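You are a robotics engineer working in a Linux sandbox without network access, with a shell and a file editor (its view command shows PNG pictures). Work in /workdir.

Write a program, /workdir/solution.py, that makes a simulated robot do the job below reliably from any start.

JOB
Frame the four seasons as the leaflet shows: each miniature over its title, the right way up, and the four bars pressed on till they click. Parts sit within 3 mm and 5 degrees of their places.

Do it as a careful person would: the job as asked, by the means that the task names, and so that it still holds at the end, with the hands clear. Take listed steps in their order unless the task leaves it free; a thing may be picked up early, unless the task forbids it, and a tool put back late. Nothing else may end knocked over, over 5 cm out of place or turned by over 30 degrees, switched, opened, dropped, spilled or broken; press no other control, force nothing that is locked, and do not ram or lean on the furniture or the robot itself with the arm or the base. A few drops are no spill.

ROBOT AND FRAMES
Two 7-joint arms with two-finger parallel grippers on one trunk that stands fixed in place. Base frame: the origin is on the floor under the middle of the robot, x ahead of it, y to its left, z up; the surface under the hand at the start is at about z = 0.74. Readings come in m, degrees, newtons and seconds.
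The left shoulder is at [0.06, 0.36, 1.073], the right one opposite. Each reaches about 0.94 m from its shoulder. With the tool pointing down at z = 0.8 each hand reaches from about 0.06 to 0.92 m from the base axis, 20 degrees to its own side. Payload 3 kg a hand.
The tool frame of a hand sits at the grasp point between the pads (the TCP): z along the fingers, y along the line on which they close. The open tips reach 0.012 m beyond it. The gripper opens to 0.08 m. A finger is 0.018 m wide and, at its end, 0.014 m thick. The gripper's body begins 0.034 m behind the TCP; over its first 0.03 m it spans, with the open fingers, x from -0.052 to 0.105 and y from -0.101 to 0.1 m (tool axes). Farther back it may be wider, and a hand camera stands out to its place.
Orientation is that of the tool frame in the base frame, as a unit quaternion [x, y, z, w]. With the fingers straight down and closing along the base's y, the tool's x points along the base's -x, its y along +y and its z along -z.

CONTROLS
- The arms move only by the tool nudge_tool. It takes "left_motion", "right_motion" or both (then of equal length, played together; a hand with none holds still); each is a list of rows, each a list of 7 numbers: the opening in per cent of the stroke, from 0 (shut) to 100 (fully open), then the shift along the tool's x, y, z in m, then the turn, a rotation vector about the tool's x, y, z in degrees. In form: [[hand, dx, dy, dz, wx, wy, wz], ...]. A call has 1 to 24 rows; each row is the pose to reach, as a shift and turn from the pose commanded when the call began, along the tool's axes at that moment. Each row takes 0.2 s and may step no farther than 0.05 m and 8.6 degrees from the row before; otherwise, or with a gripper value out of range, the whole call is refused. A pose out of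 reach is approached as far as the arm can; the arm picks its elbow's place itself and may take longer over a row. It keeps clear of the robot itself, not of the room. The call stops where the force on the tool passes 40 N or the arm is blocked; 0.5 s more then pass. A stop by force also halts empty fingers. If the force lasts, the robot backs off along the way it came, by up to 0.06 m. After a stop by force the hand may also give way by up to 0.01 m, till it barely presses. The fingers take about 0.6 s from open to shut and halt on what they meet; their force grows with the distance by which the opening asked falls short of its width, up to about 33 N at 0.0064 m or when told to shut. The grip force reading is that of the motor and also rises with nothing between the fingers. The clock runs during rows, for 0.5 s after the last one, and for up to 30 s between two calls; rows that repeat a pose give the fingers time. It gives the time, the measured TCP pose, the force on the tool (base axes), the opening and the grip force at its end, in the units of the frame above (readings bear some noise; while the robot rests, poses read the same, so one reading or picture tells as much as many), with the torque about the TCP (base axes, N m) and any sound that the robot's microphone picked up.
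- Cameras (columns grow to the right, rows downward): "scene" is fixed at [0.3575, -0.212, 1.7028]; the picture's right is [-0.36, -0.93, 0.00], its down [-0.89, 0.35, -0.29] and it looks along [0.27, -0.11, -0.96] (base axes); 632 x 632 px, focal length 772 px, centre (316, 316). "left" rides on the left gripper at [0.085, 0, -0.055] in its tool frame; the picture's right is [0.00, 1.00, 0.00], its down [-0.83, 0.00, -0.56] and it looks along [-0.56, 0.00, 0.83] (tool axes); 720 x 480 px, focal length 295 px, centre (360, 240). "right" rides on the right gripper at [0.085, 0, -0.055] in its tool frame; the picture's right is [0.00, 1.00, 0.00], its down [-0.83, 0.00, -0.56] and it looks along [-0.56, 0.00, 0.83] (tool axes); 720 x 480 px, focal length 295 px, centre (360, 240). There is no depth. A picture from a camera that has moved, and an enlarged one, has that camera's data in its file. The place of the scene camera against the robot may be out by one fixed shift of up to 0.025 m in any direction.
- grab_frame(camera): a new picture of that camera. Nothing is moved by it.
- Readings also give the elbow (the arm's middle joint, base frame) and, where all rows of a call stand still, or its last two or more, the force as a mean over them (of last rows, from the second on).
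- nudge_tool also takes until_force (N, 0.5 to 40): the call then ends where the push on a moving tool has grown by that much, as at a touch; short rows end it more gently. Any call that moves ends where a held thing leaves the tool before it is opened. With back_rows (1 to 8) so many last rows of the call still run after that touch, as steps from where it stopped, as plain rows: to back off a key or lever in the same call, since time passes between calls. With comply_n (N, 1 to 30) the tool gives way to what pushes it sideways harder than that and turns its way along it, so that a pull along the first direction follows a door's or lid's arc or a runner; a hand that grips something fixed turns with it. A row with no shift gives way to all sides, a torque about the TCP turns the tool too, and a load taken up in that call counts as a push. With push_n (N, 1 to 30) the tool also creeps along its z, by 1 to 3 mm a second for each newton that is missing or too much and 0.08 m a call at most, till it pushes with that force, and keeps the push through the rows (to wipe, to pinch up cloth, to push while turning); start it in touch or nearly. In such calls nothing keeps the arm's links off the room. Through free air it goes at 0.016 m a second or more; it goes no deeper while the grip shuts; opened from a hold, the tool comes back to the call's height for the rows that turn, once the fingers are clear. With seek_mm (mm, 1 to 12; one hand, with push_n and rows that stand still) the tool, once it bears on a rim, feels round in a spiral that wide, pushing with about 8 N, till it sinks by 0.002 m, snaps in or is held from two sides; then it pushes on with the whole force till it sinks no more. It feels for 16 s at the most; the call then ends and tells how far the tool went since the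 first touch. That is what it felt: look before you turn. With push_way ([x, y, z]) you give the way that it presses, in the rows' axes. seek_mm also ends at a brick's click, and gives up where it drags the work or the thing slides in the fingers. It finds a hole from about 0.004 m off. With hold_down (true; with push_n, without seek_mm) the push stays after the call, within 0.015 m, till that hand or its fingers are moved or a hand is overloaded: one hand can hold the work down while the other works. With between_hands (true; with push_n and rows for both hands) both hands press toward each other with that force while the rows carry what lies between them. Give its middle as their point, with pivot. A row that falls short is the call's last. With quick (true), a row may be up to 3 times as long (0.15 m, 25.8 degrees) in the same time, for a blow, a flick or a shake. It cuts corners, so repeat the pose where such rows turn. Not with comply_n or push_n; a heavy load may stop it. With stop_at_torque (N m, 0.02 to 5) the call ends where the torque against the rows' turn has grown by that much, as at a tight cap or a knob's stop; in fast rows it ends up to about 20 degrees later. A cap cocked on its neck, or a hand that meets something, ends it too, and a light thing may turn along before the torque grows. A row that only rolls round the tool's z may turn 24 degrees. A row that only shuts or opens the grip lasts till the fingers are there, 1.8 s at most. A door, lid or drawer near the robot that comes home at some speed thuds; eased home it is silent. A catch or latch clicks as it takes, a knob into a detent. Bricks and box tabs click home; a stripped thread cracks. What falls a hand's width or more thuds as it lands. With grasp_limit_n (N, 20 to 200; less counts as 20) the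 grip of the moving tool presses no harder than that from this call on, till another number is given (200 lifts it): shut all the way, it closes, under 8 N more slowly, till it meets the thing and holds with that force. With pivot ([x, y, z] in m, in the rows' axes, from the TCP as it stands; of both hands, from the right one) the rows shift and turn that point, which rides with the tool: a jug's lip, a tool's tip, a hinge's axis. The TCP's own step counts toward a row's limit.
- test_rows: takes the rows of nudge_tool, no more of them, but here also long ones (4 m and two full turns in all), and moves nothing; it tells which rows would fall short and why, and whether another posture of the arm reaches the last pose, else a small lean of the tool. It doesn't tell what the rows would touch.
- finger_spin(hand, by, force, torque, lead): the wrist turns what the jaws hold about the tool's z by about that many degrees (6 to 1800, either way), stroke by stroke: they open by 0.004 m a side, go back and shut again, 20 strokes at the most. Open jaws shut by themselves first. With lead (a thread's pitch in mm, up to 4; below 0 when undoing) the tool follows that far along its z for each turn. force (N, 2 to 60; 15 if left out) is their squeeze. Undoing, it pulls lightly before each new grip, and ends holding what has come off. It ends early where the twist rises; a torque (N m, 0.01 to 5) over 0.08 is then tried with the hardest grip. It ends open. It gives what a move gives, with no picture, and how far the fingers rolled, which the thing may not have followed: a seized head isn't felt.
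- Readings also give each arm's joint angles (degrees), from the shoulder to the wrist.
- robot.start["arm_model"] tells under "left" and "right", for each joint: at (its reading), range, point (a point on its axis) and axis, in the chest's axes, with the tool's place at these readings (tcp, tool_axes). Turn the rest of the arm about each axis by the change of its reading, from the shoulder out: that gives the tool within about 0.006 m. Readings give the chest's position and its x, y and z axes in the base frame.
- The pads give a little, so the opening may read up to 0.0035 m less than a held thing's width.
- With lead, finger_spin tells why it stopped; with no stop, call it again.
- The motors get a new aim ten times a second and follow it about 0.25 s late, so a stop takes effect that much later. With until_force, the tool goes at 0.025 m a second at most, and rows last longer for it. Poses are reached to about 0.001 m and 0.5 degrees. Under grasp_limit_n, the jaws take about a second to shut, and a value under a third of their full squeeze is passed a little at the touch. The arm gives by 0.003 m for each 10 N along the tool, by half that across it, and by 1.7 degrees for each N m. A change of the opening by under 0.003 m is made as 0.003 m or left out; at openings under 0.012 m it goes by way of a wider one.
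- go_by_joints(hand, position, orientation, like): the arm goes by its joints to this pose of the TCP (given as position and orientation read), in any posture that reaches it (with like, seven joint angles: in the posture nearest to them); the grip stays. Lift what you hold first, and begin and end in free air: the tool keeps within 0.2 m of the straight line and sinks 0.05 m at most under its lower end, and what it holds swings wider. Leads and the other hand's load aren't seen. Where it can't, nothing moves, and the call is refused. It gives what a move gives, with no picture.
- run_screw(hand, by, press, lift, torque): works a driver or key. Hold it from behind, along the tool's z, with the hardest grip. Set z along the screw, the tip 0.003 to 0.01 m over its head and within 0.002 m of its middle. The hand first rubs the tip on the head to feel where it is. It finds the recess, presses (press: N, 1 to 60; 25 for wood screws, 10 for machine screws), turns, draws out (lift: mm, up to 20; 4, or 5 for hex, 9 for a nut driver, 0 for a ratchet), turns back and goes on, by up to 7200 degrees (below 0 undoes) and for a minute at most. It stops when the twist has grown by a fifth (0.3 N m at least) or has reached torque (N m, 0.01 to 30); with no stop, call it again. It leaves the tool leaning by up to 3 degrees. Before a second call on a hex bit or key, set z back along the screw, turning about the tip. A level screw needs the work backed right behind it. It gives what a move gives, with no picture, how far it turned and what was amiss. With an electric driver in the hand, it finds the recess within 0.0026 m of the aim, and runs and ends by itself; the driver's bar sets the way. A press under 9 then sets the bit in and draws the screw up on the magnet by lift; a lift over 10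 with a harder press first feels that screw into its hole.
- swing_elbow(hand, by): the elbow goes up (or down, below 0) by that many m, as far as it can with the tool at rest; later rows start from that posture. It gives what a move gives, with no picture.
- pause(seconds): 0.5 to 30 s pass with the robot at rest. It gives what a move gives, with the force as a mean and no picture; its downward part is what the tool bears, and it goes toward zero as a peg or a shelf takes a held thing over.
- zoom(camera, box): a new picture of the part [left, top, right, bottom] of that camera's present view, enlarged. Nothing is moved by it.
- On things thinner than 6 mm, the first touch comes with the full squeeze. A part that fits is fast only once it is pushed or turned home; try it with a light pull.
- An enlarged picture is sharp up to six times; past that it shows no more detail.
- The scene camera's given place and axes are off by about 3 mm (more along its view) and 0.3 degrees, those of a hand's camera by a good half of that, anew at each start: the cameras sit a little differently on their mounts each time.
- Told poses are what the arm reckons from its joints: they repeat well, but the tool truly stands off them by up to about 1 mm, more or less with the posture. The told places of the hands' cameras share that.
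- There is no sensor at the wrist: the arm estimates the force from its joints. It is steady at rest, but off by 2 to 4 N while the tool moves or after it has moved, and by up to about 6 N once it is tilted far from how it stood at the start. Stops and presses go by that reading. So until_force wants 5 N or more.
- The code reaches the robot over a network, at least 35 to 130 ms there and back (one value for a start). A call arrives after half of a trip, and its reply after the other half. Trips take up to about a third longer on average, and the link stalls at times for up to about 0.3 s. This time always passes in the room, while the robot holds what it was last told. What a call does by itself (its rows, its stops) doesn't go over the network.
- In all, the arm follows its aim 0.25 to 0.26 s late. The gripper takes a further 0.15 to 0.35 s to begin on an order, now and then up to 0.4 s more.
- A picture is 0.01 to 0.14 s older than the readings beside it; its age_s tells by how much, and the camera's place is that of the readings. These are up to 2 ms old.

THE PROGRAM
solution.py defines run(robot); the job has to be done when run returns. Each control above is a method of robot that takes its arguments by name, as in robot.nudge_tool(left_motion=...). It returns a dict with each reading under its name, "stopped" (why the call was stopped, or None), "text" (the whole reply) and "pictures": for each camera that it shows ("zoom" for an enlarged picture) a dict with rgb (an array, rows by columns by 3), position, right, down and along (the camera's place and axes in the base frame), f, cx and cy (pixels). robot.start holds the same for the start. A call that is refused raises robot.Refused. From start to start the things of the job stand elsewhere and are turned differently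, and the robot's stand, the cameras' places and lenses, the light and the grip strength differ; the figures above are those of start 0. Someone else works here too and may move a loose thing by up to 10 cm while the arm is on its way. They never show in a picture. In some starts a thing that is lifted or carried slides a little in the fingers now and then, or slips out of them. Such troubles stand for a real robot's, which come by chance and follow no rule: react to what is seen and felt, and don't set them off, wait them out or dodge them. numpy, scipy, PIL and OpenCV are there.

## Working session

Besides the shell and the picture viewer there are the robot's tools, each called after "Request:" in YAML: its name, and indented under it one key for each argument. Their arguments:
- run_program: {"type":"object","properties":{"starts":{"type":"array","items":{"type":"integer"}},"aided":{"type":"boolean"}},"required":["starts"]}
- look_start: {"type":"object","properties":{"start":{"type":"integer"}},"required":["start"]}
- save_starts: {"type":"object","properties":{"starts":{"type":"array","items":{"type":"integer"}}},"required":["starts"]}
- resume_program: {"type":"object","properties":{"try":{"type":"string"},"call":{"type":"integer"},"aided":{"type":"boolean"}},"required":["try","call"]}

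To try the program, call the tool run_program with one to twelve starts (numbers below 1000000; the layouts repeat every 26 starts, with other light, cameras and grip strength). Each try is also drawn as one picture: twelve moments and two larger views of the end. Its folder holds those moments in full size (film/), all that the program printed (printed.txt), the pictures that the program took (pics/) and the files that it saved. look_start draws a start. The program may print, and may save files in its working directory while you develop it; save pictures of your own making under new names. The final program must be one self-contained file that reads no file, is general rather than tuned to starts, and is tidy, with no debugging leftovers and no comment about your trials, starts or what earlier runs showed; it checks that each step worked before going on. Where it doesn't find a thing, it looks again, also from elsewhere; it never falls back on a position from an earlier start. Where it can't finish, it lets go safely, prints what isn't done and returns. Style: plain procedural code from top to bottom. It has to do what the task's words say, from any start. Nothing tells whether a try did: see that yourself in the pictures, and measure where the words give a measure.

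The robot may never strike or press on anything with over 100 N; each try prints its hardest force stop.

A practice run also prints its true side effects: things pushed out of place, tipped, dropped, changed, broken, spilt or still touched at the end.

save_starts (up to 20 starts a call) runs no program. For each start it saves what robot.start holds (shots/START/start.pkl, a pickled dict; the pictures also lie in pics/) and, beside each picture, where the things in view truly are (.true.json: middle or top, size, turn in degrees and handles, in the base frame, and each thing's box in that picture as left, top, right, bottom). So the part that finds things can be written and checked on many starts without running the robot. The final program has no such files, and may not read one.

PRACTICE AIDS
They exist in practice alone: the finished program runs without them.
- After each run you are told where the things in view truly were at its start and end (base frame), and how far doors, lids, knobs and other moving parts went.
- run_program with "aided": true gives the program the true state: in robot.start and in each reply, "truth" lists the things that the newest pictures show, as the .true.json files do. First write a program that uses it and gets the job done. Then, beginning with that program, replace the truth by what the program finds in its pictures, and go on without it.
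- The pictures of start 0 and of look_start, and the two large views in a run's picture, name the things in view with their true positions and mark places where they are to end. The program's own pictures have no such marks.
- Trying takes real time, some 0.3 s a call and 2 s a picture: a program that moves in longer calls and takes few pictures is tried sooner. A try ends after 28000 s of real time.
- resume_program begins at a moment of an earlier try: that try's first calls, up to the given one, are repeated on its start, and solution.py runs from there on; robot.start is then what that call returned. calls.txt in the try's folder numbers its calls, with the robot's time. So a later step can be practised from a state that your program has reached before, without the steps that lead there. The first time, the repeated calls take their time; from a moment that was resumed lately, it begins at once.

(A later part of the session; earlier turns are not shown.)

Request:
run_program:
  starts: [14,17,18,21,22,23,24,25]

```text
start 14: the program ran to its end; ended at 196 s after 92 calls; force stops 0; side effects: none; picture: runs/031_start14/film.png
truly, at the start (base frame, m): frame backboard middle [0.621, -0.228, 0.752], turned -173.0 degrees; autumn miniature middle [0.669, -0.466, 0.748], turned 64.0 degrees; winter miniature middle [0.795, -0.474, 0.748], turned 10.0 degrees; spring miniature middle [0.799, -0.373, 0.748], turned -105.0 degrees; summer miniature middle [0.904, -0.451, 0.748], turned 65.0 degrees; long frame bar middle [0.817, -0.199, 0.752], turned -86.0 degrees; short frame bar middle [0.639, -0.055, 0.752], turned -118.0 degrees; long frame bar middle [0.879, -0.239, 0.752], turned -84.0 degrees; short frame bar middle [0.703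, 0.027, 0.752], turned -94.0 degrees; rinsing grid middle [0.665, 0.112, 0.767], turned 90.0 degrees; yellow rinsing cup middle [0.665, 0.195, 0.762], turned 90.0 degrees; rinsing grid middle [0.753, 0.112, 0.767], turned 90.0 degrees; blue rinsing cup middle [0.753, 0.195, 0.762], turned 90.0 degrees; rinsing grid middle [0.841, 0.112, 0.767], turned 90.0 degrees; red rinsing cup middle [0.841, 0.195, 0.762], turned 90.0 degrees; brush washer base middle [0.725, 0.35, 0.758], turned -90.0 degrees
truly, at the end (base frame, m): frame backboard middle [0.621, -0.228, 0.752], turned -173.0 degrees; autumn miniature middle [0.669, -0.466, 0.748], turned 64.0 degrees; winter miniature middle [0.795, -0.474, 0.748], turned 10.0 degrees; spring miniature middle [0.799, -0.373, 0.748], turned -105.0 degrees; summer miniature middle [0.993, -0.456, 0.748], turned 64.0 degrees; long frame bar middle [0.817, -0.199, 0.752], turned -86.0 degrees; short frame bar middle [0.639, -0.055, 0.752], turned -118.0 degrees; long frame bar middle [0.879, -0.239, 0.752], turned -84.0 degrees; short frame bar middle [0.703, 0.027, 0.752], turned -94.0 degrees; yellow rinsing cup middle [0.665, 0.195, 0.762], turned 90.0 degrees
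Looking again: no summer is in sight.
Looking again: no summer is in sight.
Looking again: no summer is in sight.
Looking again: no summer is in sight.
Looking again: no summer is in sight.
Looking again: no summer is in sight.
Looking again: no summer is in sight.
Not done: summer, spring, winter, autumn, long bar, long bar, short bar, short bar.
END filled [] elbow [0.051, 28.0, 2.0] cpu 62

start 17: the program ran to its end; ended at 746 s after 382 calls; force stops 0; side effects: none; picture: runs/031_start17/film.png
truly, at the start (base frame, m): frame backboard middle [0.555, -0.202, 0.752], turned -6.0 degrees; autumn miniature middle [0.539, -0.426, 0.748], turned -127.0 degrees; winter miniature middle [0.636, -0.392, 0.748], turned 89.0 degrees; spring miniature middle [0.745, -0.48, 0.748], turned -99.0 degrees; summer miniature middle [0.734, -0.385, 0.748], turned -35.0 degrees; long frame bar middle [0.759, -0.181, 0.752], turned -99.0 degrees; short frame bar middle [0.595, -0.038, 0.752], turned -85.0 degrees; long frame bar middle [0.828, -0.187, 0.752], turned -88.0 degrees; short frame bar middle [0.617, 0.024, 0.752], turned -76.0 degrees; rinsing grid middle [0.615, 0.112, 0.767], turned 90.0 degrees; yellow rinsing cup middle [0.615, 0.195, 0.762], turned 90.0 degrees; rinsing grid middle [0.703, 0.112, 0.767], turned 90.0 degrees
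truly, at the end (base frame, m): frame backboard middle [0.555, -0.202, 0.752], turned -6.0 degrees; autumn miniature middle [0.508, -0.23, 0.762], turned -6.0 degrees; winter miniature middle [0.594, -0.24, 0.762], turned -6.0 degrees; spring miniature middle [0.517, -0.159, 0.762], turned -6.0 degrees; summer miniature middle [0.602, -0.168, 0.762], turned -7.0 degrees; long frame bar middle [0.545, -0.29, 0.766], turned 173.0 degrees; short frame bar middle [0.453, -0.191, 0.766], turned -6.0 degrees; long frame bar middle [0.565, -0.115, 0.766], turned 174.0 degrees; short frame bar middle [0.657, -0.214, 0.766], turned -6.0 degrees; yellow rinsing cup middle [0.615, 0.195, 0.762], turned 90.0 degrees; brush washer base middle [0.675, 0.35, 0.758], turned -90.0 degrees; red ringed brush middle [0.67, 0.483, 0.761], turned -90.0 degrees; yellow ringed brush middle [0.67, 0.514, 0.761], turned -90.0 degrees
Looking again: the winter does not lie right in its seat.
Looking again: the winter does not lie right in its seat.
The four seasons are framed.
END filled [0, 1, 2, 3, 5, 4, 6, 7] elbow [0.058, 57.4, 6.0] cpu 95

start 18: the program ran to its end; ended at 597 s after 304 calls; force stops 0; side effects: none; picture: runs/031_start18/film.png
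truly, at the start (base frame, m): frame backboard middle [0.641, -0.215, 0.752], turned -87.0 degrees; autumn miniature middle [0.464, -0.327, 0.748], turned -76.0 degrees; winter miniature middle [0.647, -0.376, 0.748], turned -173.0 degrees; spring miniature middle [0.751, -0.41, 0.748], turned 65.0 degrees; summer miniature middle [0.835, -0.378, 0.748], turned 98.0 degrees; long frame bar middle [0.801, -0.148, 0.752], turned -84.0 degrees; short frame bar middle [0.605, -0.024, 0.752], turned -76.0 degrees; long frame bar middle [0.853, -0.21, 0.752], turned -90.0 degrees; short frame bar middle [0.629, 0.057, 0.752], turned -87.0 degrees; rinsing grid middle [0.703, 0.112, 0.767], turned 90.0 degrees; rinsing grid middle [0.615, 0.112, 0.767], turned 90.0 degrees; rinsing grid middle [0.791, 0.112, 0.767], turned 90.0 degrees; blue rinsing cup middle [0.703, 0.195, 0.762], turned 90.0 degrees; yellow rinsing cup middle [0.615, 0.195, 0.762], turned 90.0 degrees; red rinsing cup middle [0.791, 0.195, 0.762], turned 90.0 degrees; black thumb nut middle [0.82, 0.265, 0.748], turned 90.0 degrees
truly, at the end (base frame, m): frame backboard middle [0.641, -0.215, 0.752], turned -87.0 degrees; autumn miniature middle [0.607, -0.174, 0.762], turned -87.0 degrees; winter miniature middle [0.61, -0.26, 0.762], turned -87.0 degrees; spring miniature middle [0.678, -0.17, 0.762], turned -87.0 degrees; summer miniature middle [0.682, -0.256, 0.762], turned -87.0 degrees; long frame bar middle [0.553, -0.219, 0.766], turned -87.0 degrees; short frame bar middle [0.636, -0.112, 0.766], turned -87.0 degrees; long frame bar middle [0.729, -0.211, 0.766], turned -87.0 degrees; short frame bar middle [0.646, -0.318, 0.766], turned -87.0 degrees; yellow rinsing cup middle [0.615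, 0.195, 0.762], turned 90.0 degrees; brush washer base middle [0.675, 0.35, 0.758], turned -90.0 degrees; red ringed brush middle [0.67, 0.483, 0.761], turned -90.0 degrees
The four seasons are framed.
END filled [0, 1, 2, 3, 5, 4, 6, 7] elbow [0.081, 65.5, 8.0] cpu 72

start 21: the program ran to its end; ended at 626 s after 314 calls; force stops 0; side effects: none; picture: runs/031_start21/film.png
truly, at the start (base frame, m): frame backboard middle [0.62, -0.198, 0.752], turned -97.0 degrees; autumn miniature middle [0.584, -0.412, 0.748], turned -179.0 degrees; winter miniature middle [0.692, -0.4, 0.748], turned 103.0 degrees; spring miniature middle [0.789, -0.477, 0.748], turned -79.0 degrees; summer miniature middle [0.825, -0.361, 0.748], turned -169.0 degrees; long frame bar middle [0.786, -0.086, 0.752], turned -97.0 degrees; short frame bar middle [0.655, -0.042, 0.752], turned -90.0 degrees; long frame bar middle [0.847, -0.188, 0.752], turned -89.0 degrees; short frame bar middle [0.645, 0.036, 0.752], turned -93.0 degrees; rinsing grid middle [0.615, 0.112, 0.767], turned 90.0 degrees; yellow rinsing cup middle [0.615, 0.195, 0.762], turned 90.0 degrees; rinsing grid middle [0.703, 0.112, 0.767], turned 90.0 degrees; blue rinsing cup middle [0.703, 0.195, 0.762], turned 90.0 degrees; rinsing grid middle [0.791, 0.112, 0.767], turned 90.0 degrees; red rinsing cup middle [0.791, 0.195, 0.762], turned 90.0 degrees; brush washer base middle [0.675, 0.35, 0.758], turned -90.0 degrees
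truly, at the end (base frame, m): frame backboard middle [0.62, -0.198, 0.752], turned -96.0 degrees; autumn miniature middle [0.592, -0.152, 0.762], turned -97.0 degrees; winter miniature middle [0.582, -0.237, 0.762], turned -96.0 degrees; spring miniature middle [0.664, -0.16, 0.762], turned -96.0 degrees; summer miniature middle [0.654, -0.245, 0.762], turned -96.0 degrees; long frame bar middle [0.532, -0.188, 0.766], turned -96.0 degrees; short frame bar middle [0.608, -0.3, 0.766], turned -97.0 degrees; long frame bar middle [0.707, -0.208, 0.766], turned -96.0 degrees; short frame bar middle [0.631, -0.096, 0.766], turned -96.0 degrees; yellow rinsing cup middle [0.615, 0.195, 0.762], turned 90.0 degrees; brush washer base middle [0.675, 0.35, 0.758], turned -90.0 degrees; red ringed brush middle [0.67, 0.483, 0.761], turned -90.0 degrees; yellow ringed brush middle [0.67, 0.514, 0.761], turned -90.0 degrees
Looking again: a move was stopped: stopped in row 9 (right hand): the held thing left the tool; the commanded pose is now the measured one.
The four seasons are framed.
END filled [0, 1, 2, 3, 5, 4, 7, 6] elbow [0.071, 60.8, 7.0] cpu 76

start 22: the program ran to its end; ended at 773 s after 393 calls; force stops 0; side effects: none; picture: runs/031_start22/film.png
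truly, at the start (base frame, m): frame backboard middle [0.649, -0.181, 0.752], turned -175.0 degrees; autumn miniature middle [0.5, -0.358, 0.748], turned 58.0 degrees; winter miniature middle [0.612, -0.389, 0.748], turned -50.0 degrees; spring miniature middle [0.835, -0.364, 0.748], turned 19.0 degrees; summer miniature middle [0.815, -0.466, 0.748], turned -136.0 degrees; long frame bar middle [0.853, -0.19, 0.752], turned -90.0 degrees; short frame bar middle [0.767, -0.028, 0.752], turned -94.0 degrees; long frame bar middle [0.893, -0.121, 0.752], turned -90.0 degrees; short frame bar middle [0.693, 0.044, 0.752], turned -74.0 degrees; rinsing grid middle [0.665, 0.112, 0.767], turned 90.0 degrees; yellow rinsing cup middle [0.665, 0.195, 0.762], turned 90.0 degrees; rinsing grid middle [0.753, 0.112, 0.767], turned 90.0 degrees; blue rinsing cup middle [0.753, 0.195, 0.762], turned 90.0 degrees
truly, at the end (base frame, m): frame backboard middle [0.65, -0.182, 0.752], turned -175.0 degrees; autumn miniature middle [0.69, -0.145, 0.762], turned -175.0 degrees; winter miniature middle [0.605, -0.153, 0.762], turned -175.0 degrees; spring miniature middle [0.697, -0.217, 0.762], turned -175.0 degrees; summer miniature middle [0.611, -0.225, 0.762], turned -175.0 degrees; long frame bar middle [0.642, -0.094, 0.766], turned 5.0 degrees; short frame bar middle [0.547, -0.191, 0.766], turned -175.0 degrees; long frame bar middle [0.658, -0.27, 0.766], turned 5.0 degrees; short frame bar middle [0.753, -0.173, 0.766], turned -175.0 degrees; yellow rinsing cup middle [0.665, 0.195, 0.762], turned 90.0 degrees
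Looking again: a move was stopped: stopped in row 8 (right hand): the held thing left the tool; the commanded pose is now the measured one.
The four seasons are framed.
END filled [0, 1, 2, 3, 5, 4, 7, 6] elbow [0.073, 66.3, 15.0] cpu 92

start 23: the program ran to its end; ended at 832 s after 412 calls; force stops 0; side effects: none; picture: runs/031_start23/film.png
truly, at the start (base frame, m): frame backboard middle [0.665, -0.226, 0.752], turned 0.0 degrees; autumn miniature middle [0.559, -0.429, 0.748], turned 1.0 degrees; winter miniature middle [0.649, -0.428, 0.748], turned 63.0 degrees; spring miniature middle [0.857, -0.282, 0.748], turned -93.0 degrees; summer miniature middle [0.826, -0.417, 0.748], turned -27.0 degrees; long frame bar middle [0.842, -0.12, 0.752], turned -76.0 degrees; short frame bar middle [0.704, -0.073, 0.752], turned -112.0 degrees; long frame bar middle [0.909, -0.21, 0.752], turned -89.0 degrees; short frame bar middle [0.655, 0.019, 0.752], turned 84.0 degrees; rinsing grid middle [0.665, 0.112, 0.767], turned 90.0 degrees; yellow rinsing cup middle [0.665, 0.195, 0.762], turned 90.0 degrees; rinsing grid middle [0.753, 0.112, 0.767], turned 90.0 degrees; blue rinsing cup middle [0.753, 0.195, 0.762], turned 90.0 degrees; rinsing grid middle [0.841, 0.112, 0.767], turned 90.0 degrees; red rinsing cup middle [0.841, 0.195, 0.762], turned 90.0 degrees
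truly, at the end (base frame, m): frame backboard middle [0.665, -0.227, 0.752], turned 0.0 degrees; autumn miniature middle [0.622, -0.26, 0.762], turned 0.0 degrees; winter miniature middle [0.708, -0.259, 0.762], turned 0.0 degrees; spring miniature middle [0.622, -0.187, 0.762], turned 0.0 degrees; summer miniature middle [0.708, -0.187, 0.762], turned 0.0 degrees; long frame bar middle [0.665, -0.315, 0.766], turned -180.0 degrees; short frame bar middle [0.562, -0.227, 0.766], turned 0.0 degrees; long frame bar middle [0.665, -0.139, 0.766], turned -180.0 degrees; short frame bar middle [0.768, -0.227, 0.766], turned -180.0 degrees; yellow rinsing cup middle [0.665, 0.195, 0.762], turned 90.0 degrees
Looking again: the long bar is no longer where it was.
The four seasons are framed.
END filled [0, 1, 2, 3, 5, 4, 6, 7] elbow [0.074, 66.5, 13.0] cpu 99

start 24: the program ran to its end; ended at 853 s after 407 calls; force stops 0; side effects: none; picture: runs/031_start24/film.png
truly, at the start (base frame, m): frame backboard middle [0.657, -0.195, 0.752], turned -88.0 degrees; autumn miniature middle [0.461, -0.253, 0.748], turned -22.0 degrees; winter miniature middle [0.655, -0.39, 0.748], turned 131.0 degrees; spring miniature middle [0.753, -0.372, 0.748], turned -79.0 degrees; summer miniature middle [0.766, -0.472, 0.748], turned -66.0 degrees; long frame bar middle [0.806, -0.2, 0.752], turned -93.0 degrees; short frame bar middle [0.56, -0.039, 0.752], turned -100.0 degrees; long frame bar middle [0.852, -0.193, 0.752], turned -89.0 degrees; short frame bar middle [0.719, 0.028, 0.752], turned -94.0 degrees; rinsing grid middle [0.615, 0.112, 0.767], turned 90.0 degrees; yellow rinsing cup middle [0.615, 0.195, 0.762], turned 90.0 degrees;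 rinsing grid middle [0.703, 0.112, 0.767], turned 90.0 degrees; blue rinsing cup middle [0.703, 0.195, 0.762], turned 90.0 degrees; rinsing grid middle [0.791, 0.112, 0.767], turned 90.0 degrees; red rinsing cup middle [0.791, 0.195, 0.762], turned 90.0 degrees
truly, at the end (base frame, m): frame backboard middle [0.657, -0.195, 0.752], turned -88.0 degrees; autumn miniature middle [0.623, -0.153, 0.762], turned -88.0 degrees; winter miniature middle [0.626, -0.239, 0.762], turned -88.0 degrees; spring miniature middle [0.695, -0.151, 0.762], turned -88.0 degrees; summer miniature middle [0.698, -0.237, 0.762], turned -88.0 degrees; long frame bar middle [0.569, -0.198, 0.766], turned -88.0 degrees; short frame bar middle [0.654, -0.092, 0.766], turned -88.0 degrees; long frame bar middle [0.745, -0.192, 0.766], turned -88.0 degrees; short frame bar middle [0.661, -0.298, 0.766], turned -88.0 degrees; yellow rinsing cup middle [0.615, 0.195, 0.762], turned 90.0 degrees; brush washer base middle [0.675, 0.35, 0.758], turned -90.0 degrees; red ringed brush middle [0.67, 0.483, 0.761], turned -90.0 degrees; yellow ringed brush middle [0.67, 0.514, 0.761], turned -90.0 degrees
Looking again: a move was stopped: stopped in row 10 (right hand): the held thing left the tool; the commanded pose is now the measured one.
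Looking again: a move was stopped: stopped in row 10 (right hand): the held thing left the tool; the commanded pose is now the measured one.
Looking again: the winter does not lie right in its seat.
The four seasons are framed.
END filled [0, 1, 2, 3, 5, 4, 6, 7] elbow [0.063, 55.5, 7.0] cpu 106

start 25: the program ran to its end; ended at 756 s after 404 calls; force stops 0; side effects: none; picture: runs/031_start25/film.png
truly, at the start (base frame, m): frame backboard middle [0.617, -0.206, 0.752], turned -94.0 degrees; autumn miniature middle [0.38, -0.417, 0.748], turned 83.0 degrees; winter miniature middle [0.634, -0.389, 0.748], turned 77.0 degrees; spring miniature middle [0.626, -0.475, 0.748], turned 176.0 degrees; summer miniature middle [0.758, -0.381, 0.748], turned 104.0 degrees; long frame bar middle [0.753, -0.195, 0.752], turned -92.0 degrees; short frame bar middle [0.609, -0.029, 0.752], turned -91.0 degrees; long frame bar middle [0.803, -0.21, 0.752], turned -90.0 degrees; short frame bar middle [0.675, 0.012, 0.752], turned -94.0 degrees; rinsing grid middle [0.565, 0.112, 0.767], turned 90.0 degrees; rinsing grid middle [0.653, 0.112, 0.767], turned 90.0 degrees; yellow rinsing cup middle [0.565, 0.195, 0.762], turned 90.0 degrees; blue rinsing cup middle [0.653, 0.195, 0.762], turned 90.0 degrees; rinsing grid middle [0.741, 0.112, 0.767], turned 90.0 degrees; red rinsing cup middle [0.741, 0.195, 0.762], turned 90.0 degrees; brush washer base middle [0.625, 0.35, 0.758], turned -90.0 degrees
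truly, at the end (base frame, m): frame backboard middle [0.617, -0.206, 0.752], turned -94.0 degrees; autumn miniature middle [0.587, -0.161, 0.762], turned -94.0 degrees; winter miniature middle [0.581, -0.247, 0.762], turned -94.0 degrees; spring miniature middle [0.659, -0.166, 0.762], turned -94.0 degrees; summer miniature middle [0.653, -0.251, 0.762], turned -94.0 degrees; long frame bar middle [0.529, -0.2, 0.766], turned -94.0 degrees; short frame bar middle [0.61, -0.308, 0.766], turned -94.0 degrees; long frame bar middle [0.705, -0.212, 0.766], turned -94.0 degrees; short frame bar middle [0.624, -0.103, 0.766], turned -94.0 degrees; yellow rinsing cup middle [0.565, 0.195, 0.762], turned 90.0 degrees; brush washer base middle [0.625, 0.35, 0.758], turned -90.0 degrees; red ringed brush middle [0.62, 0.483, 0.761], turned -90.0 degrees; blue rinsing cup middle [0.653, 0.195, 0.762], turned 90.0 degrees; rinsing grid middle [0.565, 0.112, 0.767], turned 90.0 degrees
Looking again: the short bar is no longer where it was.
Looking again: the short bar is no longer where it was.
The four seasons are framed.
END filled [0, 1, 2, 3, 5, 4, 7, 6] elbow [0.024, 67.8, 18.0] cpu 88
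```

```bash
cd /workdir; cat runs/031_start14/log.txt | cut -c1-260 | head -70; ls runs/031_start14 | head -50
```

```text
@1 survey
  fit sight_miniatures pic1 q=0.66 d=[-1.96 -0.6   0.05 -0.05  0.    0.05]
survey [6.6s] board (0.621,-0.228,0.7400,-173) wall -0.534 foot 0.939 front 0.344 clutter 1457 lon(0.818,-0.198,0.7400,-85) lon(0.881,-0.238,0.7400,-84) sho(0.703,0.029,0.7400,-4) sho(0.640,-0.054,0.7400,-28) sum(0.906,-0.451,0.7400,65) spr(0.800,-0.373,0.7400
  tuck [  4  19   2 114  16  54  58] -> [ 35  22 -31 113  30  58  49] room 0.074 -> 0.125 z 0.934
calibrate [1.0s] mount [ 0.74 -0.29  1.04  0.09 -0.09  0.08] table 0.7404
@19 survey
  fit sight_miniatures pic8 q=0.61 d=[ 0.6   1.04  0.11 -0.05  0.03 -0.06]
survey [5.7s] board (0.620,-0.228,0.7404,-173) wall -0.534 foot 0.937 front 0.344 clutter 1517 lon(0.816,-0.198,0.7404,94) lon(0.879,-0.238,0.7404,-84) sho(0.639,-0.055,0.7404,-28) sho(0.702,0.027,0.7404,-4) sum(0.904,-0.451,0.7404,65) spr(0.798,-0.373,0.7404,
next_move [1.0s] seat 0 summer [78. 32. -0.] place (0.599,-0.404,0.7404,-25)
  tuck [ 21  16 -13  71   6 109   9] -> [ 27  16 -20  71   8 109   8] room 0.098 -> 0.104 z 1.240
  face measure_loose pic9 q=0.13 d=[ 1.07 14.75 -0.1   0.05 -0.02  0.49]
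pick TROUBLE the summer is no longer where it was
Looking again: the summer is no longer where it was.
@39 survey
  fit sight_miniatures pic10 q=0.62 d=[ 0.45  1.21  0.12 -0.06  0.03 -0.35]
  fit sight_miniatures pic10 q=0.62 d=[ 0.45  1.21  0.12 -0.06  0.03 -0.35]
survey [6.2s] board (0.620,-0.228,0.7404,-173) wall -0.534 foot 0.937 front 0.346 clutter 1532 lon(0.879,-0.239,0.7404,96) lon(0.816,-0.199,0.7404,94) sho(0.702,0.027,0.7404,-4) sho(0.639,-0.055,0.7404,-28) spr(0.798,-0.373,0.7404,-106) win(0.794,-0.474,0.7404
next_move TROUBLE no summer is in sight
Looking again: no summer is in sight.
@47 survey
survey [5.8s] board (0.620,-0.228,0.7404,-173) wall -0.534 foot 0.880 front 0.336 clutter 1309 lon(0.816,-0.199,0.7404,-85) sho(0.702,0.027,0.7404,-4) sho(0.638,-0.055,0.7404,-28) spr(0.798,-0.373,0.7404,-106) aut(0.669,-0.466,0.7404,64)
next_move TROUBLE no summer is in sight
Looking again: no summer is in sight.
@54 survey
survey [5.4s] board (0.620,-0.228,0.7404,-173) wall -0.534 foot 0.880 front 0.336 clutter 1326 lon(0.816,-0.199,0.7404,95) sho(0.702,0.027,0.7404,-4) sho(0.638,-0.055,0.7404,-28) spr(0.799,-0.373,0.7404,-106) aut(0.669,-0.466,0.7404,64)
next_move TROUBLE no summer is in sight
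Looking again: no summer is in sight.
@61 survey
  fit sight_miniatures pic13 q=0.55 d=[ 0.54  0.58  0.04 -0.01  0.02 -0.35]
  fit sight_miniatures pic13 q=0.55 d=[ 0.54  0.58  0.04 -0.01  0.02 -0.35]
survey [5.5s] board (0.620,-0.228,0.7404,-173) wall -0.534 foot 0.937 front 0.462 clutter 1234 lon(0.816,-0.199,0.7404,-86) lon(0.879,-0.239,0.7404,96) sho(0.639,-0.055,0.7404,-28) sho(0.703,0.027,0.7404,-4) spr(0.799,-0.373,0.7404,-105) win(0.794,-0.474,0.740
next_move TROUBLE no summer is in sight
Looking again: no summer is in sight.
@68 survey
  fit sight_miniatures pic14 q=0.61 d=[-1.74  0.61  0.09 -0.02  0.03 -0.44]
  fit sight_miniatures pic14 q=0.61 d=[-1.74  0.61  0.09 -0.02  0.03 -0.44]
survey [5.5s] board (0.620,-0.228,0.7404,-173) wall -0.534 foot 0.937 front 0.466 clutter 1236 lon(0.879,-0.239,0.7404,96) lon(0.816,-0.198,0.7404,-86) sho(0.639,-0.055,0.7404,-28) sho(0.703,0.028,0.7404,-4) spr(0.799,-0.372,0.7404,-106) win(0.795,-0.474,0.740
next_move TROUBLE no summer is in sight
Looking again: no summer is in sight.
@75 survey
survey [6.1s] board (0.620,-0.228,0.7404,-173) wall -0.534 foot 0.937 front 0.393 clutter 1560 lon(0.816,-0.199,0.7404,-85) lon(0.879,-0.239,0.7404,-84) sho(0.702,0.027,0.7404,-4) sho(0.639,-0.055,0.7404,-28) spr(0.799,-0.373,0.7404,-105) win(0.794,-0.475,0.74
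next_move TROUBLE no summer is in sight
Looking again: no summer is in sight.
@82 survey
survey [5.9s] board (0.620,-0.228,0.7404,-173) wall -0.534 foot 0.937 front 0.392 clutter 1554 lon(0.879,-0.239,0.7404,-84) lon(0.816,-0.199,0.7404,-85) sho(0.639,-0.055,0.7404,-28) sho(0.702,0.027,0.7404,-4) spr(0.799,-0.373,0.7404,-106) win(0.794,-0.475,0.74
next_move TROUBLE no summer is in sight
Looking again: no summer is in sight.
@89 survey
  fit sight_miniatures pic17 q=0.66 d=[ 0.31  0.97  0.06 -0.06  0.01 -0.47]
  fit sight_miniatures pic17 q=0.66 d=[ 0.31  0.97  0.06 -0.06  0.01 -0.47]
survey [6.2s] board (0.620,-0.228,0.7404,-173) wall -0.534 foot 0.935 front 0.346 clutter 1534 lon(0.879,-0.239,0.7404,96) lon(0.816,-0.199,0.7404,94) sho(0.639,-0.055,0.7404,-28) sho(0.702,0.027,0.7404,-4) spr(0.798,-0.373,0.7404,-105) win(0.794,-0.474,0.7404
Not done: summer, spring, winter, autumn, long bar, long bar, short bar, short bar.
P.pkl
S.pkl
calls.txt
faces.pkl
film
film.png
log.txt
pics
printed.txt
solution.py
v001.jpg
v002.jpg
v003.jpg
v004.jpg
v005.jpg
v006.jpg
v007.jpg
v008.jpg
v009.jpg
v010.jpg
v011.jpg
v012.jpg
v013.jpg
v014.jpg
v015.jpg
v016.jpg
v017.jpg
```

View /workdir/runs/031_start14/film.png

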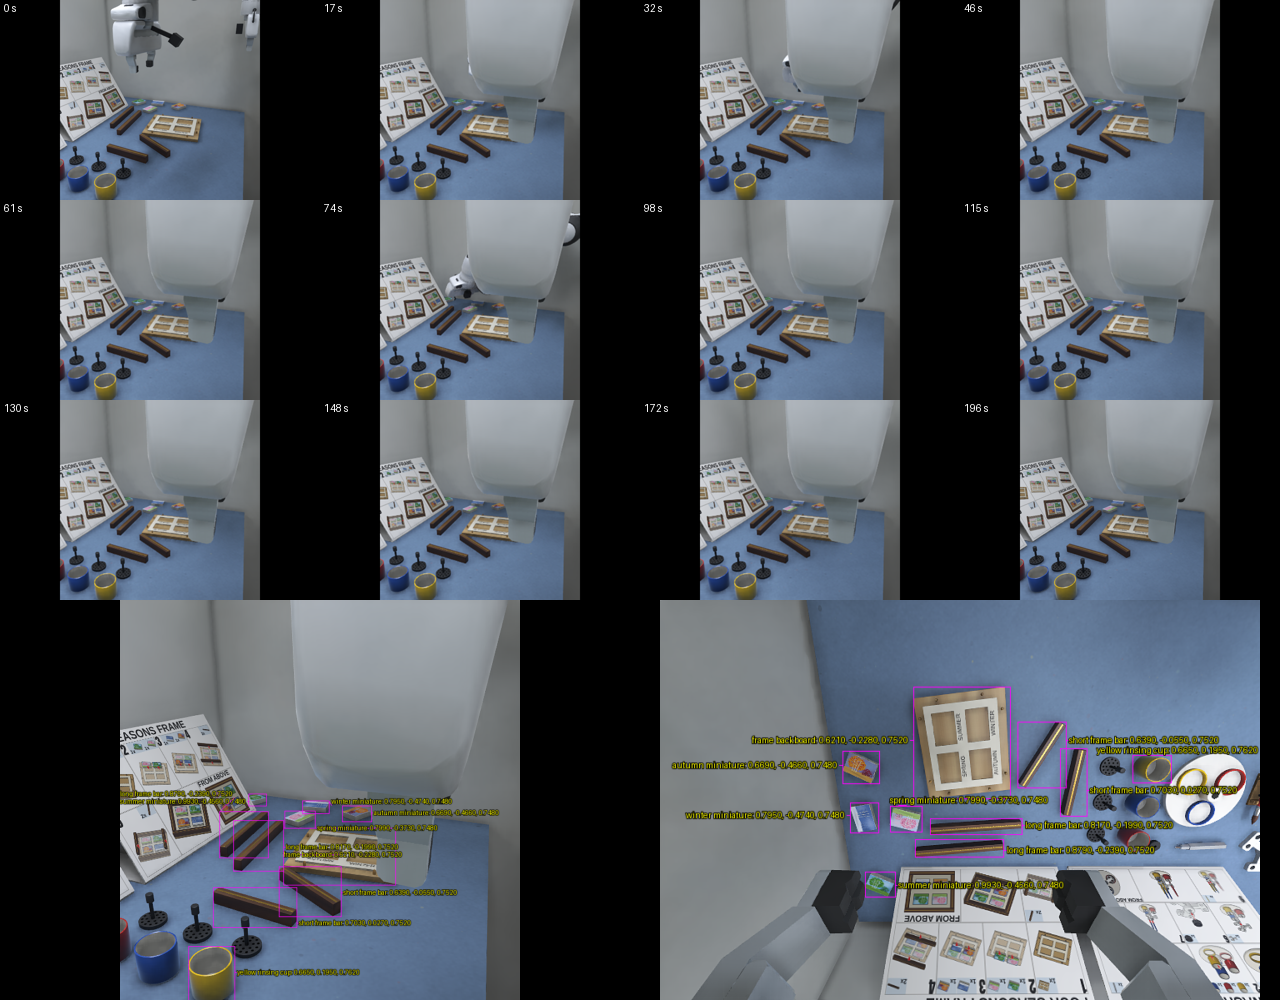

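```bash
cd /workdir; for s in 17 24; do echo == $s; grep -n -B12 -A10 "does not lie right" runs/031_start$s/log.txt | grep -v tuck | cut -c1-170 | head -64; done
```

```text
== 17
57-  grip winter pic31 edge q=0.69 w=0.0471 d=[-0.21 -0.1  -0.5   0.08 -0.2  -0.03]
58-pick [0.5s] winter w=0.0471 stance [ 0.63 -0.39  0.77 89.33 -0.09  0.29] grip [-0.21 -0.1  -0.5   0.08 -0.2  -0.03]
59-@95 insert
60-  grip winter pic33 edge q=0.45 w=0.0471 d=[-0.9  -0.09  0.65  0.13 -0.14  0.02]
61-  ERR [ 2.23 -0.86 21.08  0.15 -0.21 -0.19]
62-  grip winter pic35 edge q=0.34 w=0.0471 d=[-0.93 -0.1   0.63 -0.03 -0.62 -0.04]
63-  ERR [ 1.38  0.16 -0.65  0.16 -0.8  -0.18]
64-  t=210.5 row 9 (right hand): the force on the tool changed by as much as  [] F=[0.2, -0.9, 1.0] w=0.0471
65-  grip winter pic36 edge q=0.44 w=0.0471 d=[ 0.27  0.08 -1.    0.06  4.32  0.03]
66-  LOW [-0.43 -0.33  1.3  -0.01  4.43  0.3 ]
67-  face finish pic37 q=0.94 d=[-1.83  0.06  1.92 -0.06  4.82  0.37]
68-SEATED [-1.83  0.06  1.92 -0.06  4.82  0.37]
69:Looking again: the winter does not lie right in its seat.
70-@111 survey
71-  face inspect pic39 q=0.95 d=[-1.46  0.51  2.93 -0.13  3.98 -0.1 ]
72-inspect [0.2s] winter found True sure True propped True (0.590,-0.239,0.7568,-6) tilt 3.9 pic39
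73-  fit sight_miniatures pic39 q=0.51 d=[ 1.1  -0.13  0.09  0.04 -0.04 -2.84]
74-survey [3.9s] board (0.553,-0.203,0.7403,-6) wall -0.534 foot 0.879 front 0.346 clutter 1713 lon(0.826,-0.187,0.7403,-87) lon(0.757,-0.181,0.7403,81) sho(0.614,0.023,0
75-next_move [0.5s] seat 2 winter [0. 0. 0.] place (0.651,-0.374,0.7403,-6)
76-  face measure_loose pic40 q=0.95 d=[ 0.13  0.03 -0.14 -0.18  0.93 -0.09]
77-  grip winter pic41 edge q=0.42 w=0.0471 d=[-1.16 -0.2   0.8   0.25 -0.77 -0.15]
78-pick [0.6s] winter w=0.0471 stance [ 0.59 -0.24  0.79 -5.83  4.96  0.06] grip [-1.16 -0.2   0.8   0.25 -0.77 -0.15]
79-  grip winter pic42 edge q=0.40 w=0.0471 d=[ 0.27  0.06 -0.23  0.   -0.13 -0.02]
--
86-  grip winter pic45 edge q=0.45 w=0.0471 d=[-1.19 -0.15  0.6   0.16 -0.19  0.06]
87-pick [0.5s] winter w=0.0471 stance [ 0.65 -0.37  0.77 -5.26 -0.06  0.03] grip [-1.19 -0.15  0.6   0.16 -0.19  0.06]
88-@145 insert
89-  grip winter pic47 edge q=0.38 w=0.0471 d=[-1.13 -0.11  0.81  0.1  -0.33  0.02]
90-  ERR [ 1.98 -1.48 21.53  0.31 -0.41  0.06]
91-  grip winter pic49 edge q=0.36 w=0.0471 d=[-0.19 -0.03  0.13 -0.01 -0.23 -0.05]
92-  ERR [-0.    0.09 -0.58 -0.13 -0.34  0.09]
93-  t=309.3 row 7 (right hand): the force on the tool changed by as much as  [] F=[0.8, 0.8, -0.1] w=0.0471
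94-  grip winter pic50 edge q=0.38 w=0.0471 d=[ 0.18  0.09 -0.86  0.11  3.84  0.1 ]
95-  LOW [-0.73 -0.17  2.33  0.02  3.93 -0.01]
96-  face finish pic51 q=0.94 d=[-2.77  0.26  2.22 -0.09  5.01 -0.17]
97-SEATED [-2.77  0.26  2.22 -0.09  5.01 -0.17]
98:Looking again: the winter does not lie right in its seat.
99-@161 survey
101-  face inspect pic53 q=0.96 d=[-1.39  0.05  2.52 -0.07  4.07  0.07]
102-inspect [0.2s] winter found True sure True propped True (0.590,-0.239,0.7563,-6) tilt 4.1 pic53
103-  fit sight_miniatures pic53 q=0.54 d=[ 1.08 -0.27  0.06  0.04 -0.02 -2.84]
104-survey [4.4s] board (0.553,-0.203,0.7403,-6) wall -0.534 foot 0.877 front 0.346 clutter 1703 lon(0.757,-0.181,0.7403,81) lon(0.826,-0.187,0.7403,-87) sho(0.613,0.024,
105-next_move [0.5s] seat 2 winter [0. 0. 0.] place (0.651,-0.374,0.7403,-6)
106-  face measure_loose pic54 q=0.95 d=[-0.1   0.28  0.53 -0.16  0.61 -0.18]
107-  grip winter pic55 edge q=0.33 w=0.0471 d=[-2.57 -0.35  1.42  0.08 -1.19 -0.1 ]
108-pick [0.5s] winter w=0.0471 stance [ 0.58 -0.24  0.79 -6.33  4.75 -0.11] grip [-2.57 -0.35  1.42  0.08 -1.19 -0.1 ]
== 24
82-  grip winter pic42 edge q=0.48 w=0.0472 d=[-1.05  0.17  1.24  0.16 -0.35  0.07]
83-pick [0.6s] winter w=0.0472 stance [  0.65  -0.36   0.77 -22.49  -0.11  -0.  ] grip [-1.05  0.17  1.24  0.16 -0.35  0.07]
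84-@161 insert
85-  grip winter pic44 edge q=0.38 w=0.0472 d=[-0.01 -0.03 -0.03 -0.05  0.2  -0.01]
86-  ERR [ 0.75 -0.39 22.21 -0.38 -0.13 -0.3 ]
87-  grip winter pic46 edge q=0.40 w=0.0472 d=[-0.41  0.02  0.29  0.02 -0.13  0.06]
88-  ERR [-0.52  0.45 -0.33  0.12  0.28  0.13]
89-  t=364.6 row 9 (right hand): the force on the tool changed by as much as  [] F=[0.8, -1.2, 0.3] w=0.0472
90-  grip winter pic47 edge q=0.67 w=0.0472 d=[ 0.42 -0.12 -1.14 -0.24  3.82  0.06]
91-  LOW [ 0.92  0.54  2.25  0.17 -4.36 -0.01]
92-  face finish pic48 q=0.97 d=[ 2.57  0.34  2.98 -0.12 -4.74  0.25]
93-SEATED [ 2.57  0.34  2.98 -0.12 -4.74  0.25]
94:Looking again: the winter does not lie right in its seat.
95-@177 survey
96-  bar sight_bars pic49 q=0.00 d=[-0.    0.02  0.   -0.    0.    0.59]
97-  face check_windows pic49 q=0.76 d=[ 0.53  0.65 -0.12 -0.04 -0.18  0.11]
98-  face inspect pic50 q=0.96 d=[ 0.08 -1.37  3.19 -0.72 -4.38 -1.12]
99-inspect [0.2s] winter found True sure True propped True (0.626,-0.240,0.7569,-88) tilt 4.4 pic50
100-survey [4.6s] board (0.657,-0.195,0.7398,-88) wall -0.534 foot 0.885 front 0.284 clutter 1553 lon(0.805,-0.201,0.7398,87) lon(0.851,-0.191,0.7398,91) sho(0.562,-0.038
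101-next_move [0.6s] seat 2 winter [180.   0.   0.] place (0.614,-0.374,0.7398,-88)
102-  face measure_loose pic51 q=0.96 d=[ 0.03  0.01  0.11  0.45 -0.19  0.06]
103-  grip winter pic52 edge q=0.46 w=0.0472 d=[-0.81  0.07  1.02  0.02 -0.35  0.02]
104-pick [0.6s] winter w=0.0472 stance [ 0.63 -0.25  0.79 91.8   4.66  0.07] grip [-0.81  0.07  1.02  0.02 -0.35  0.02]
```

```bash
cd /workdir; grep -n -B6 -A6 "no longer" runs/031_start25/log.txt | cut -c1-250 | head -50; grep -n tuck runs/031_start25/log.txt | cut -c1-150
```

```text
173-  t=632.6 row 21 (right hand): the force on the tool changed by as much as ['heard: snap'] F=[0.3, -2.9, 2.8] w=0.0
174-  PRESS True [ 1.27 -0.49  0.44]
175-@348 survey
176-survey [3.1s] board (0.616,-0.202,0.7400,-94) wall -0.528 foot 0.833 front 0.346 clutter 1504 sho(0.674,0.017,0.7400,-4)
177-next_move [0.0s] seat 6 short bar [0. 0. 0.] place None
178-  bar measure_loose pic86 q=0.35 d=[-0.08  3.05  0.63 -0.01  0.03 -0.31]
179:pick TROUBLE the short bar is no longer where it was
180:Looking again: the short bar is no longer where it was.
181-@358 survey
182-  bar triangulate pic88 q=0.86 d=[ 0.56  0.02 -0.24  0.03 -0.02 -0.02]
183-inspect [1.9s] short bar found True sure True propped False (0.676,0.017,0.7400,-4) tilt 0.0 pic88
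184-survey [5.0s] board (0.616,-0.202,0.7400,-94) wall -0.528 foot 0.833 front 0.350 clutter 1490 sho(0.676,0.017,0.7400,-4)
185-next_move [0.0s] seat 6 short bar [0. 0. 0.] place None
186-  bar measure_loose pic89 q=0.34 d=[-2.54  2.93  0.46 -0.   -0.02 -0.32]
187:pick TROUBLE the short bar is no longer where it was
188:Looking again: the short bar is no longer where it was.
189-@370 survey
190-  bar triangulate pic91 q=1.00 d=[ 1.45  0.03 -0.4   0.14 -0.   -0.  ]
191-inspect [1.6s] short bar found True sure True propped False (0.673,0.016,0.7400,-4) tilt 0.0 pic91
192-survey [4.5s] board (0.615,-0.203,0.7400,-94) wall -0.528 foot 0.833 front 0.248 clutter 1551 sho(0.673,0.016,0.7400,-4)
193-next_move [0.0s] seat 6 short bar [0. 0. 0.] place None
194-  bar measure_loose pic92 q=0.90 d=[ 1.9  -2.96  0.6  -0.01  0.22 -0.11]
4:  tuck [  4  15   8  72   1 108  13] -> [ 27  16 -20  72   8 108   8] room 0.074 -> 0.099 z 1.240
15:  tuck [  6  40  -4 101   4  38  12] -> [ 33  47 -33 100  36  44  -6] room 0.078 -> 0.158 z 0.802
29:  tuck [ 37  18 -34  71  11 109   6] -> [ 30  16 -24  72   9 108   8] room 0.110 -> 0.100 z 1.239
37:  tuck [ 49  14 -47 142 -10  29 102] -> [ 18  10 -18 142 -24  31 112] room 0.107 -> 0.072 z 0.867
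45:  tuck [  8  24  -3 134   4  23 -23] -> [ 40  28 -32 132  34  27 -44] room 0.078 -> 0.151 z 0.801
76:  tuck [ 72  26 -61 126  32  48  -7] -> [ 32  13 -20 128   8  42  10] room 0.186 -> 0.102 z 0.912
79:  tuck [  19   19   -8  119    7   46 -150] -> [  40   22  -30  119   18   48 -157] room 0.096 -> 0.133 z 0.904
80:  tuck [  34    4  -33  151    5   33 -182] -> [   6    4   -5  151    1   33 -179] room 0.069 -> 0.059 z 0.854
81:  tuck [   4    0   -7  157   -1   32 -182] -> [   4    0   -7  157   -1   32 -181] room 0.050 -> 0.049 z 0.854
82:  tuck [   2   -4   -9  162   -3   30 -184] -> [   2   -4   -9  161   -3   30 -183] room 0.040 -> 0.040 z 0.854
83:  tuck [   0   -6  -10  164   -5   30 -184] -> [  -7   -6   -2  164   -3   30 -186] room 0.035 -> 0.041 z 0.854
89:  tuck [  -9    5   -2  164   -4   19 -185] -> [  -2    5   -8  164   -2   19 -187] room 0.030 -> 0.035 z 0.802
90:  tuck [  -2    6   -6  163    0   19 -187] -> [  -2    6   -6  163    0   19 -187] room 0.039 -> 0.039 z 0.802
91:  tuck [  14   19    0  141    1   20 -166] -> [  48   23  -30  140   30   24 -187] room 0.091 -> 0.158 z 0.802
97:  tuck [ 33  16 -28  72  10 109   7] -> [ 28  16 -22  72   8 108   8] room 0.104 -> 0.098 z 1.241
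102:  tuck [ 12  22  -2 135   2  23  11] -> [ 46  27 -33 134  34  27 -11] room 0.087 -> 0.164 z 0.803
136:  tuck [ 13  48  -4  92  -1  26 -78] -> [  37   54  -32   90   40   31 -102] room 0.110 -> 0.190 z 0.811
141:  tuck [ 58  28 -68  70  26 113  -4] -> [ 32  17 -27  71  10 109   7] room 0.155 -> 0.104 z 1.240
```

```bash
cd /workdir; grep -E "calibrate|^survey|measure_loose|ERR|LOW|SEATED" runs/031_start25/log.txt | cut -c1-150; grep -E "^calibrate" runs/031*/log.txt
```

```text
survey [6.5s] board (0.615,-0.202,0.7400,-94) wall -0.530 foot 0.833 front 0.348 clutter 1476 lon(0.802,-0.206,0.7400,-90) lon(0.752,-0.191,0.7400,-92
calibrate [1.7s] mount [-0.3   2.5   3.47  0.17  0.    0.05] table 0.7400
survey [6.1s] board (0.617,-0.202,0.7400,-94) wall -0.530 foot 0.833 front 0.346 clutter 1495 lon(0.803,-0.206,0.7400,90) lon(0.753,-0.192,0.7400,88) 
  face measure_loose pic9 q=0.91 d=[-2.64  0.69  0.35 -0.06  0.04 -0.  ]
  fit measure_loose pic9 q=1.00 d=[-0.37 -0.24 -0.16 -0.21 -0.49 -0.26]
  ERR [-2.66 -0.72 21.83  0.2  -0.24 -0.1 ]
  ERR [-0.21  0.55  0.32 -0.12  0.23  0.38]
  LOW [-0.37  0.14  0.1   0.19  0.01 -0.18]
SEATED [-0.06 -0.08  0.08 -0.02 -0.13 -0.14]
survey [5.2s] board (0.616,-0.202,0.7400,-94) wall -0.528 foot 0.833 front 0.348 clutter 1479 lon(0.802,-0.206,0.7400,90) lon(0.752,-0.192,0.7400,-92)
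  face measure_loose pic18 q=0.94 d=[-0.04  2.63  0.01 -0.15  0.04 -0.34]
  fit measure_loose pic18 q=1.00 d=[-0.12  1.07 -0.79 -0.19  0.03  0.06]
survey [5.3s] board (0.617,-0.202,0.7400,-94) wall -0.530 foot 0.833 front 0.346 clutter 1492 lon(0.802,-0.206,0.7400,90) lon(0.753,-0.192,0.7400,88) 
  face measure_loose pic22 q=0.95 d=[-0.64  2.45  0.18 -0.01  0.01 -0.24]
  ERR [-2.05 -0.31 22.35  0.12 -0.34 -0.01]
  ERR [-0.63 -0.08 -0.07  0.07  0.35  0.02]
  LOW [ 0.27  0.45  0.17  0.01 -0.11 -0.09]
SEATED [ 0.72  0.29  0.73  0.   -0.66 -0.04]
survey [4.6s] board (0.616,-0.202,0.7400,-94) wall -0.528 foot 0.831 front 0.348 clutter 1495 lon(0.752,-0.191,0.7400,88) lon(0.802,-0.206,0.7400,-90)
  face measure_loose pic31 q=0.93 d=[-2.32 -0.88  0.36  0.08 -0.    0.14]
  fit measure_loose pic31 q=1.00 d=[ 0.09  0.18 -0.38 -0.15 -0.58 -0.31]
  ERR [-4.06 -1.24 22.57 -3.59  0.01  0.72]
  ERR [ 0.    0.85  0.97  3.13 -0.18 -0.52]
  ERR [ 0.4  -0.29 -0.   -0.27 -0.36 -0.29]
  LOW [ 0.42  0.43 -0.3  -0.14 -0.15  0.09]
SEATED [ 0.38 -0.36  0.07 -0.69 -0.09  0.08]
survey [4.1s] board (0.616,-0.202,0.7400,-94) wall -0.528 foot 0.833 front 0.348 clutter 1490 lon(0.752,-0.192,0.7400,88) lon(0.802,-0.206,0.7400,-90)
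  face measure_loose pic42 q=0.96 d=[-2.61 -0.05  0.77  0.03 -0.03 -0.06]
  fit measure_loose pic42 q=1.00 d=[-0.16  0.45 -0.33 -0.29 -0.07 -0.43]
survey [4.3s] board (0.617,-0.202,0.7400,-94) wall -0.528 foot 0.833 front 0.346 clutter 1480 lon(0.753,-0.192,0.7400,-92) lon(0.802,-0.207,0.7400,-90
  face measure_loose pic46 q=0.99 d=[-3.36  0.01 -0.3   0.01 -0.09 -0.25]
  ERR [-2.14 -0.28 22.    0.23 -0.11 -0.15]
  ERR [-0.57 -0.31 -0.04 -0.11  0.18  0.29]
  LOW [-0.18  0.13  0.2   0.14 -0.17 -0.18]
SEATED [ 0.2   0.23  0.34  0.26 -0.35 -0.08]
survey [3.6s] board (0.616,-0.202,0.7400,-94) wall -0.528 foot 0.833 front 0.346 clutter 1483 lon(0.752,-0.192,0.7400,88) lon(0.802,-0.206,0.7400,90) 
  bar measure_loose pic55 q=0.95 d=[ 1.82  0.4   0.52  0.01  0.05 -0.05]
  ERR [-2.03  0.17 17.42 -0.09  0.7   0.72]
  ERR [-0.47  0.31  0.15 -0.14 -0.15 -0.34]
  LOW [-0.24  0.36  0.36  0.16  0.42  0.07]
SEATED [-0.18  0.26  0.83 -0.    0.19 -0.  ]
survey [3.4s] board (0.616,-0.202,0.7400,-94) wall -0.528 foot 0.833 front 0.348 clutter 1489 lon(0.802,-0.206,0.7400,90) sho(0.674,0.017,0.7400,-4) s
  bar measure_loose pic64 q=0.97 d=[ 4.66 -1.87 -1.4   0.18 -0.14 -0.23]
survey [3.4s] board (0.616,-0.202,0.7400,-94) wall -0.528 foot 0.831 front 0.348 clutter 1489 lon(0.753,-0.341,0.7400,-90) sho(0.674,0.017,0.7400,-4) 
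  bar measure_loose pic68 q=0.95 d=[ 2.81  1.93  0.96  0.02 -0.14  0.19]
  ERR [-1.98 -0.21 15.98  0.38 -0.19  0.25]
  ERR [ 0.03  0.4  -0.23  0.47 -0.38 -0.17]
  LOW [ 0.26  0.3   0.7   0.13  0.25 -0.08]
SEATED [-0.31  0.53  1.11  0.04  0.17 -0.02]
survey [3.0s] board (0.617,-0.202,0.7400,-94) wall -0.528 foot 0.833 front 0.348 clutter 1502 sho(0.610,-0.025,0.7400,-1) sho(0.676,0.017,0.7400,-4)
  bar measure_loose pic77 q=0.89 d=[-2.36 -3.48  0.54 -0.01  0.22  0.06]
  ERR [ 0.16  2.78  0.29 -0.06 -0.21  0.31]
  ERR [-0.06  0.6   0.5  -0.07 -0.08 -0.17]
  LOW [-0.43 -0.5   1.77 -0.29 -0.09  0.12]
SEATED [ 0.39  0.18  1.51 -0.02  0.74  0.37]
survey [3.1s] board (0.616,-0.202,0.7400,-94) wall -0.528 foot 0.833 front 0.346 clutter 1504 sho(0.674,0.017,0.7400,-4)
  bar measure_loose pic86 q=0.35 d=[-0.08  3.05  0.63 -0.01  0.03 -0.31]
survey [5.0s] board (0.616,-0.202,0.7400,-94) wall -0.528 foot 0.833 front 0.350 clutter 1490 sho(0.676,0.017,0.7400,-4)
  bar measure_loose pic89 q=0.34 d=[-2.54  2.93  0.46 -0.   -0.02 -0.32]
survey [4.5s] board (0.615,-0.203,0.7400,-94) wall -0.528 foot 0.833 front 0.248 clutter 1551 sho(0.673,0.016,0.7400,-4)
  bar measure_loose pic92 q=0.90 d=[ 1.9  -2.96  0.6  -0.01  0.22 -0.11]
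  ERR [ 0.31  2.2   1.11 -0.26  0.15 -0.  ]
  ERR [-0.31  0.49 -0.58 -0.02 -0.2   0.08]
  LOW [ 0.06 -0.38  0.95 -0.32 -0.23  0.35]
SEATED [-0.51  0.39 -1.34  0.04 -1.78  0.01]
survey [2.6s] board (0.616,-0.202,0.7400,-94) wall -0.528 foot 0.833 front 0.348 clutter 1475 
runs/031_start14/log.txt:calibrate [1.0s] mount [ 0.74 -0.29  1.04  0.09 -0.09  0.08] table 0.7404
runs/031_start17/log.txt:calibrate [0.9s] mount [-0.86 -1.56 -1.09 -0.27 -0.03  0.03] table 0.7403
runs/031_start18/log.txt:calibrate [1.7s] mount [-0.22  0.16  0.28  0.16 -0.18 -0.07] table 0.7402
runs/031_start21/log.txt:calibrate [1.1s] mount [-0.58 -1.68  1.93 -0.13  0.09  0.09] table 0.7399
runs/031_start22/log.txt:calibrate [1.6s] mount [ 1.36 -1.03 -2.9   0.06 -0.06  0.08] table 0.7402
runs/031_start23/log.txt:calibrate [1.4s] mount [-1.39 -0.02  2.49 -0.12  0.09  0.01] table 0.7401
runs/031_start24/log.txt:calibrate [1.2s] mount [ 0.74 -0.7  -1.96 -0.   -0.03  0.04] table 0.7398
runs/031_start25/log.txt:calibrate [1.7s] mount [-0.3   2.5   3.47  0.17  0.    0.05] table 0.7400
```

```bash
cd /workdir; cat dev/ov.py; python dev/ov.py 031_start17 30 31 33 35 36 37
```

```text
import sys,pickle,glob
exec(''.join(open(f'/workdir/dev/src/p{k}.py').read() for k in (1,2,3,4)))
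np.set_printoptions(precision=2,suppress=True,linewidth=160)
def load(run):
    d=glob.glob(f'/workdir/runs/{run}*')[0]; return d,*pickle.load(open(d+'/P.pkl','rb'))
def view_of(d,P,n):
    p=P[n-1]; rgb=cv2.imread(f'{d}/v{n:03d}.jpg')[...,::-1]
    v=make_view(dict(rgb=rgb,position=p['told'][:3,3],right=p['told'][:3,0],down=p['told'][:3,1],along=p['told'][:3,2],f=p['f'],cx=p['centre'][0],cy=p['centre'][1]),hand_boxes(p['hand'],p['width']))
    v.camera=p['camera']; return v,p
def draw(im,v,marks,pose,boxes,k=1):
    e=find_edges(v,marks,pose,boxes,.0007)
    if not len(e[0]): return
    m=misses(v,v.camera,pose,e); pixel=np.linalg.norm(v.camera[:3,3]-pose[:3,3])/v.f
    for q,mm,st in zip(project(v,v.camera,placed(pose,e[0][:,:3])),m,e[3]):
        c=(0,255,0) if abs(mm)<max(.0004/pixel,.8) and st>2 else (0,255,255) if abs(mm)<max(.0004/pixel,.8) else (0,0,255)
        cv2.circle(im,(int((q[0]-.5)*16),int((q[1]-.5)*16)),20,c,-1,cv2.LINE_AA,4)
if __name__=='__main__':
    d,P,F=load(sys.argv[1]); ims=[]
    for n in map(int,sys.argv[2:]):
        v,p=view_of(d,P,n); im=v.rgb[...,::-1].astype('u1').copy()
        for k,who,cam,pose,guess,*rest in F:
            if k==n and rest: draw(im,v,rest[0],pose,rest[1])
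        cv2.putText(im,str(n),(5,25),0,.8,(255,255,255),2); ims.append(im)
    if len(ims)%2: ims.append(ims[0]*0)
    cv2.imwrite('/workdir/dev/a.png',np.vstack([np.hstack(ims[k:k+2]) for k in range(0,len(ims),2)]))
```

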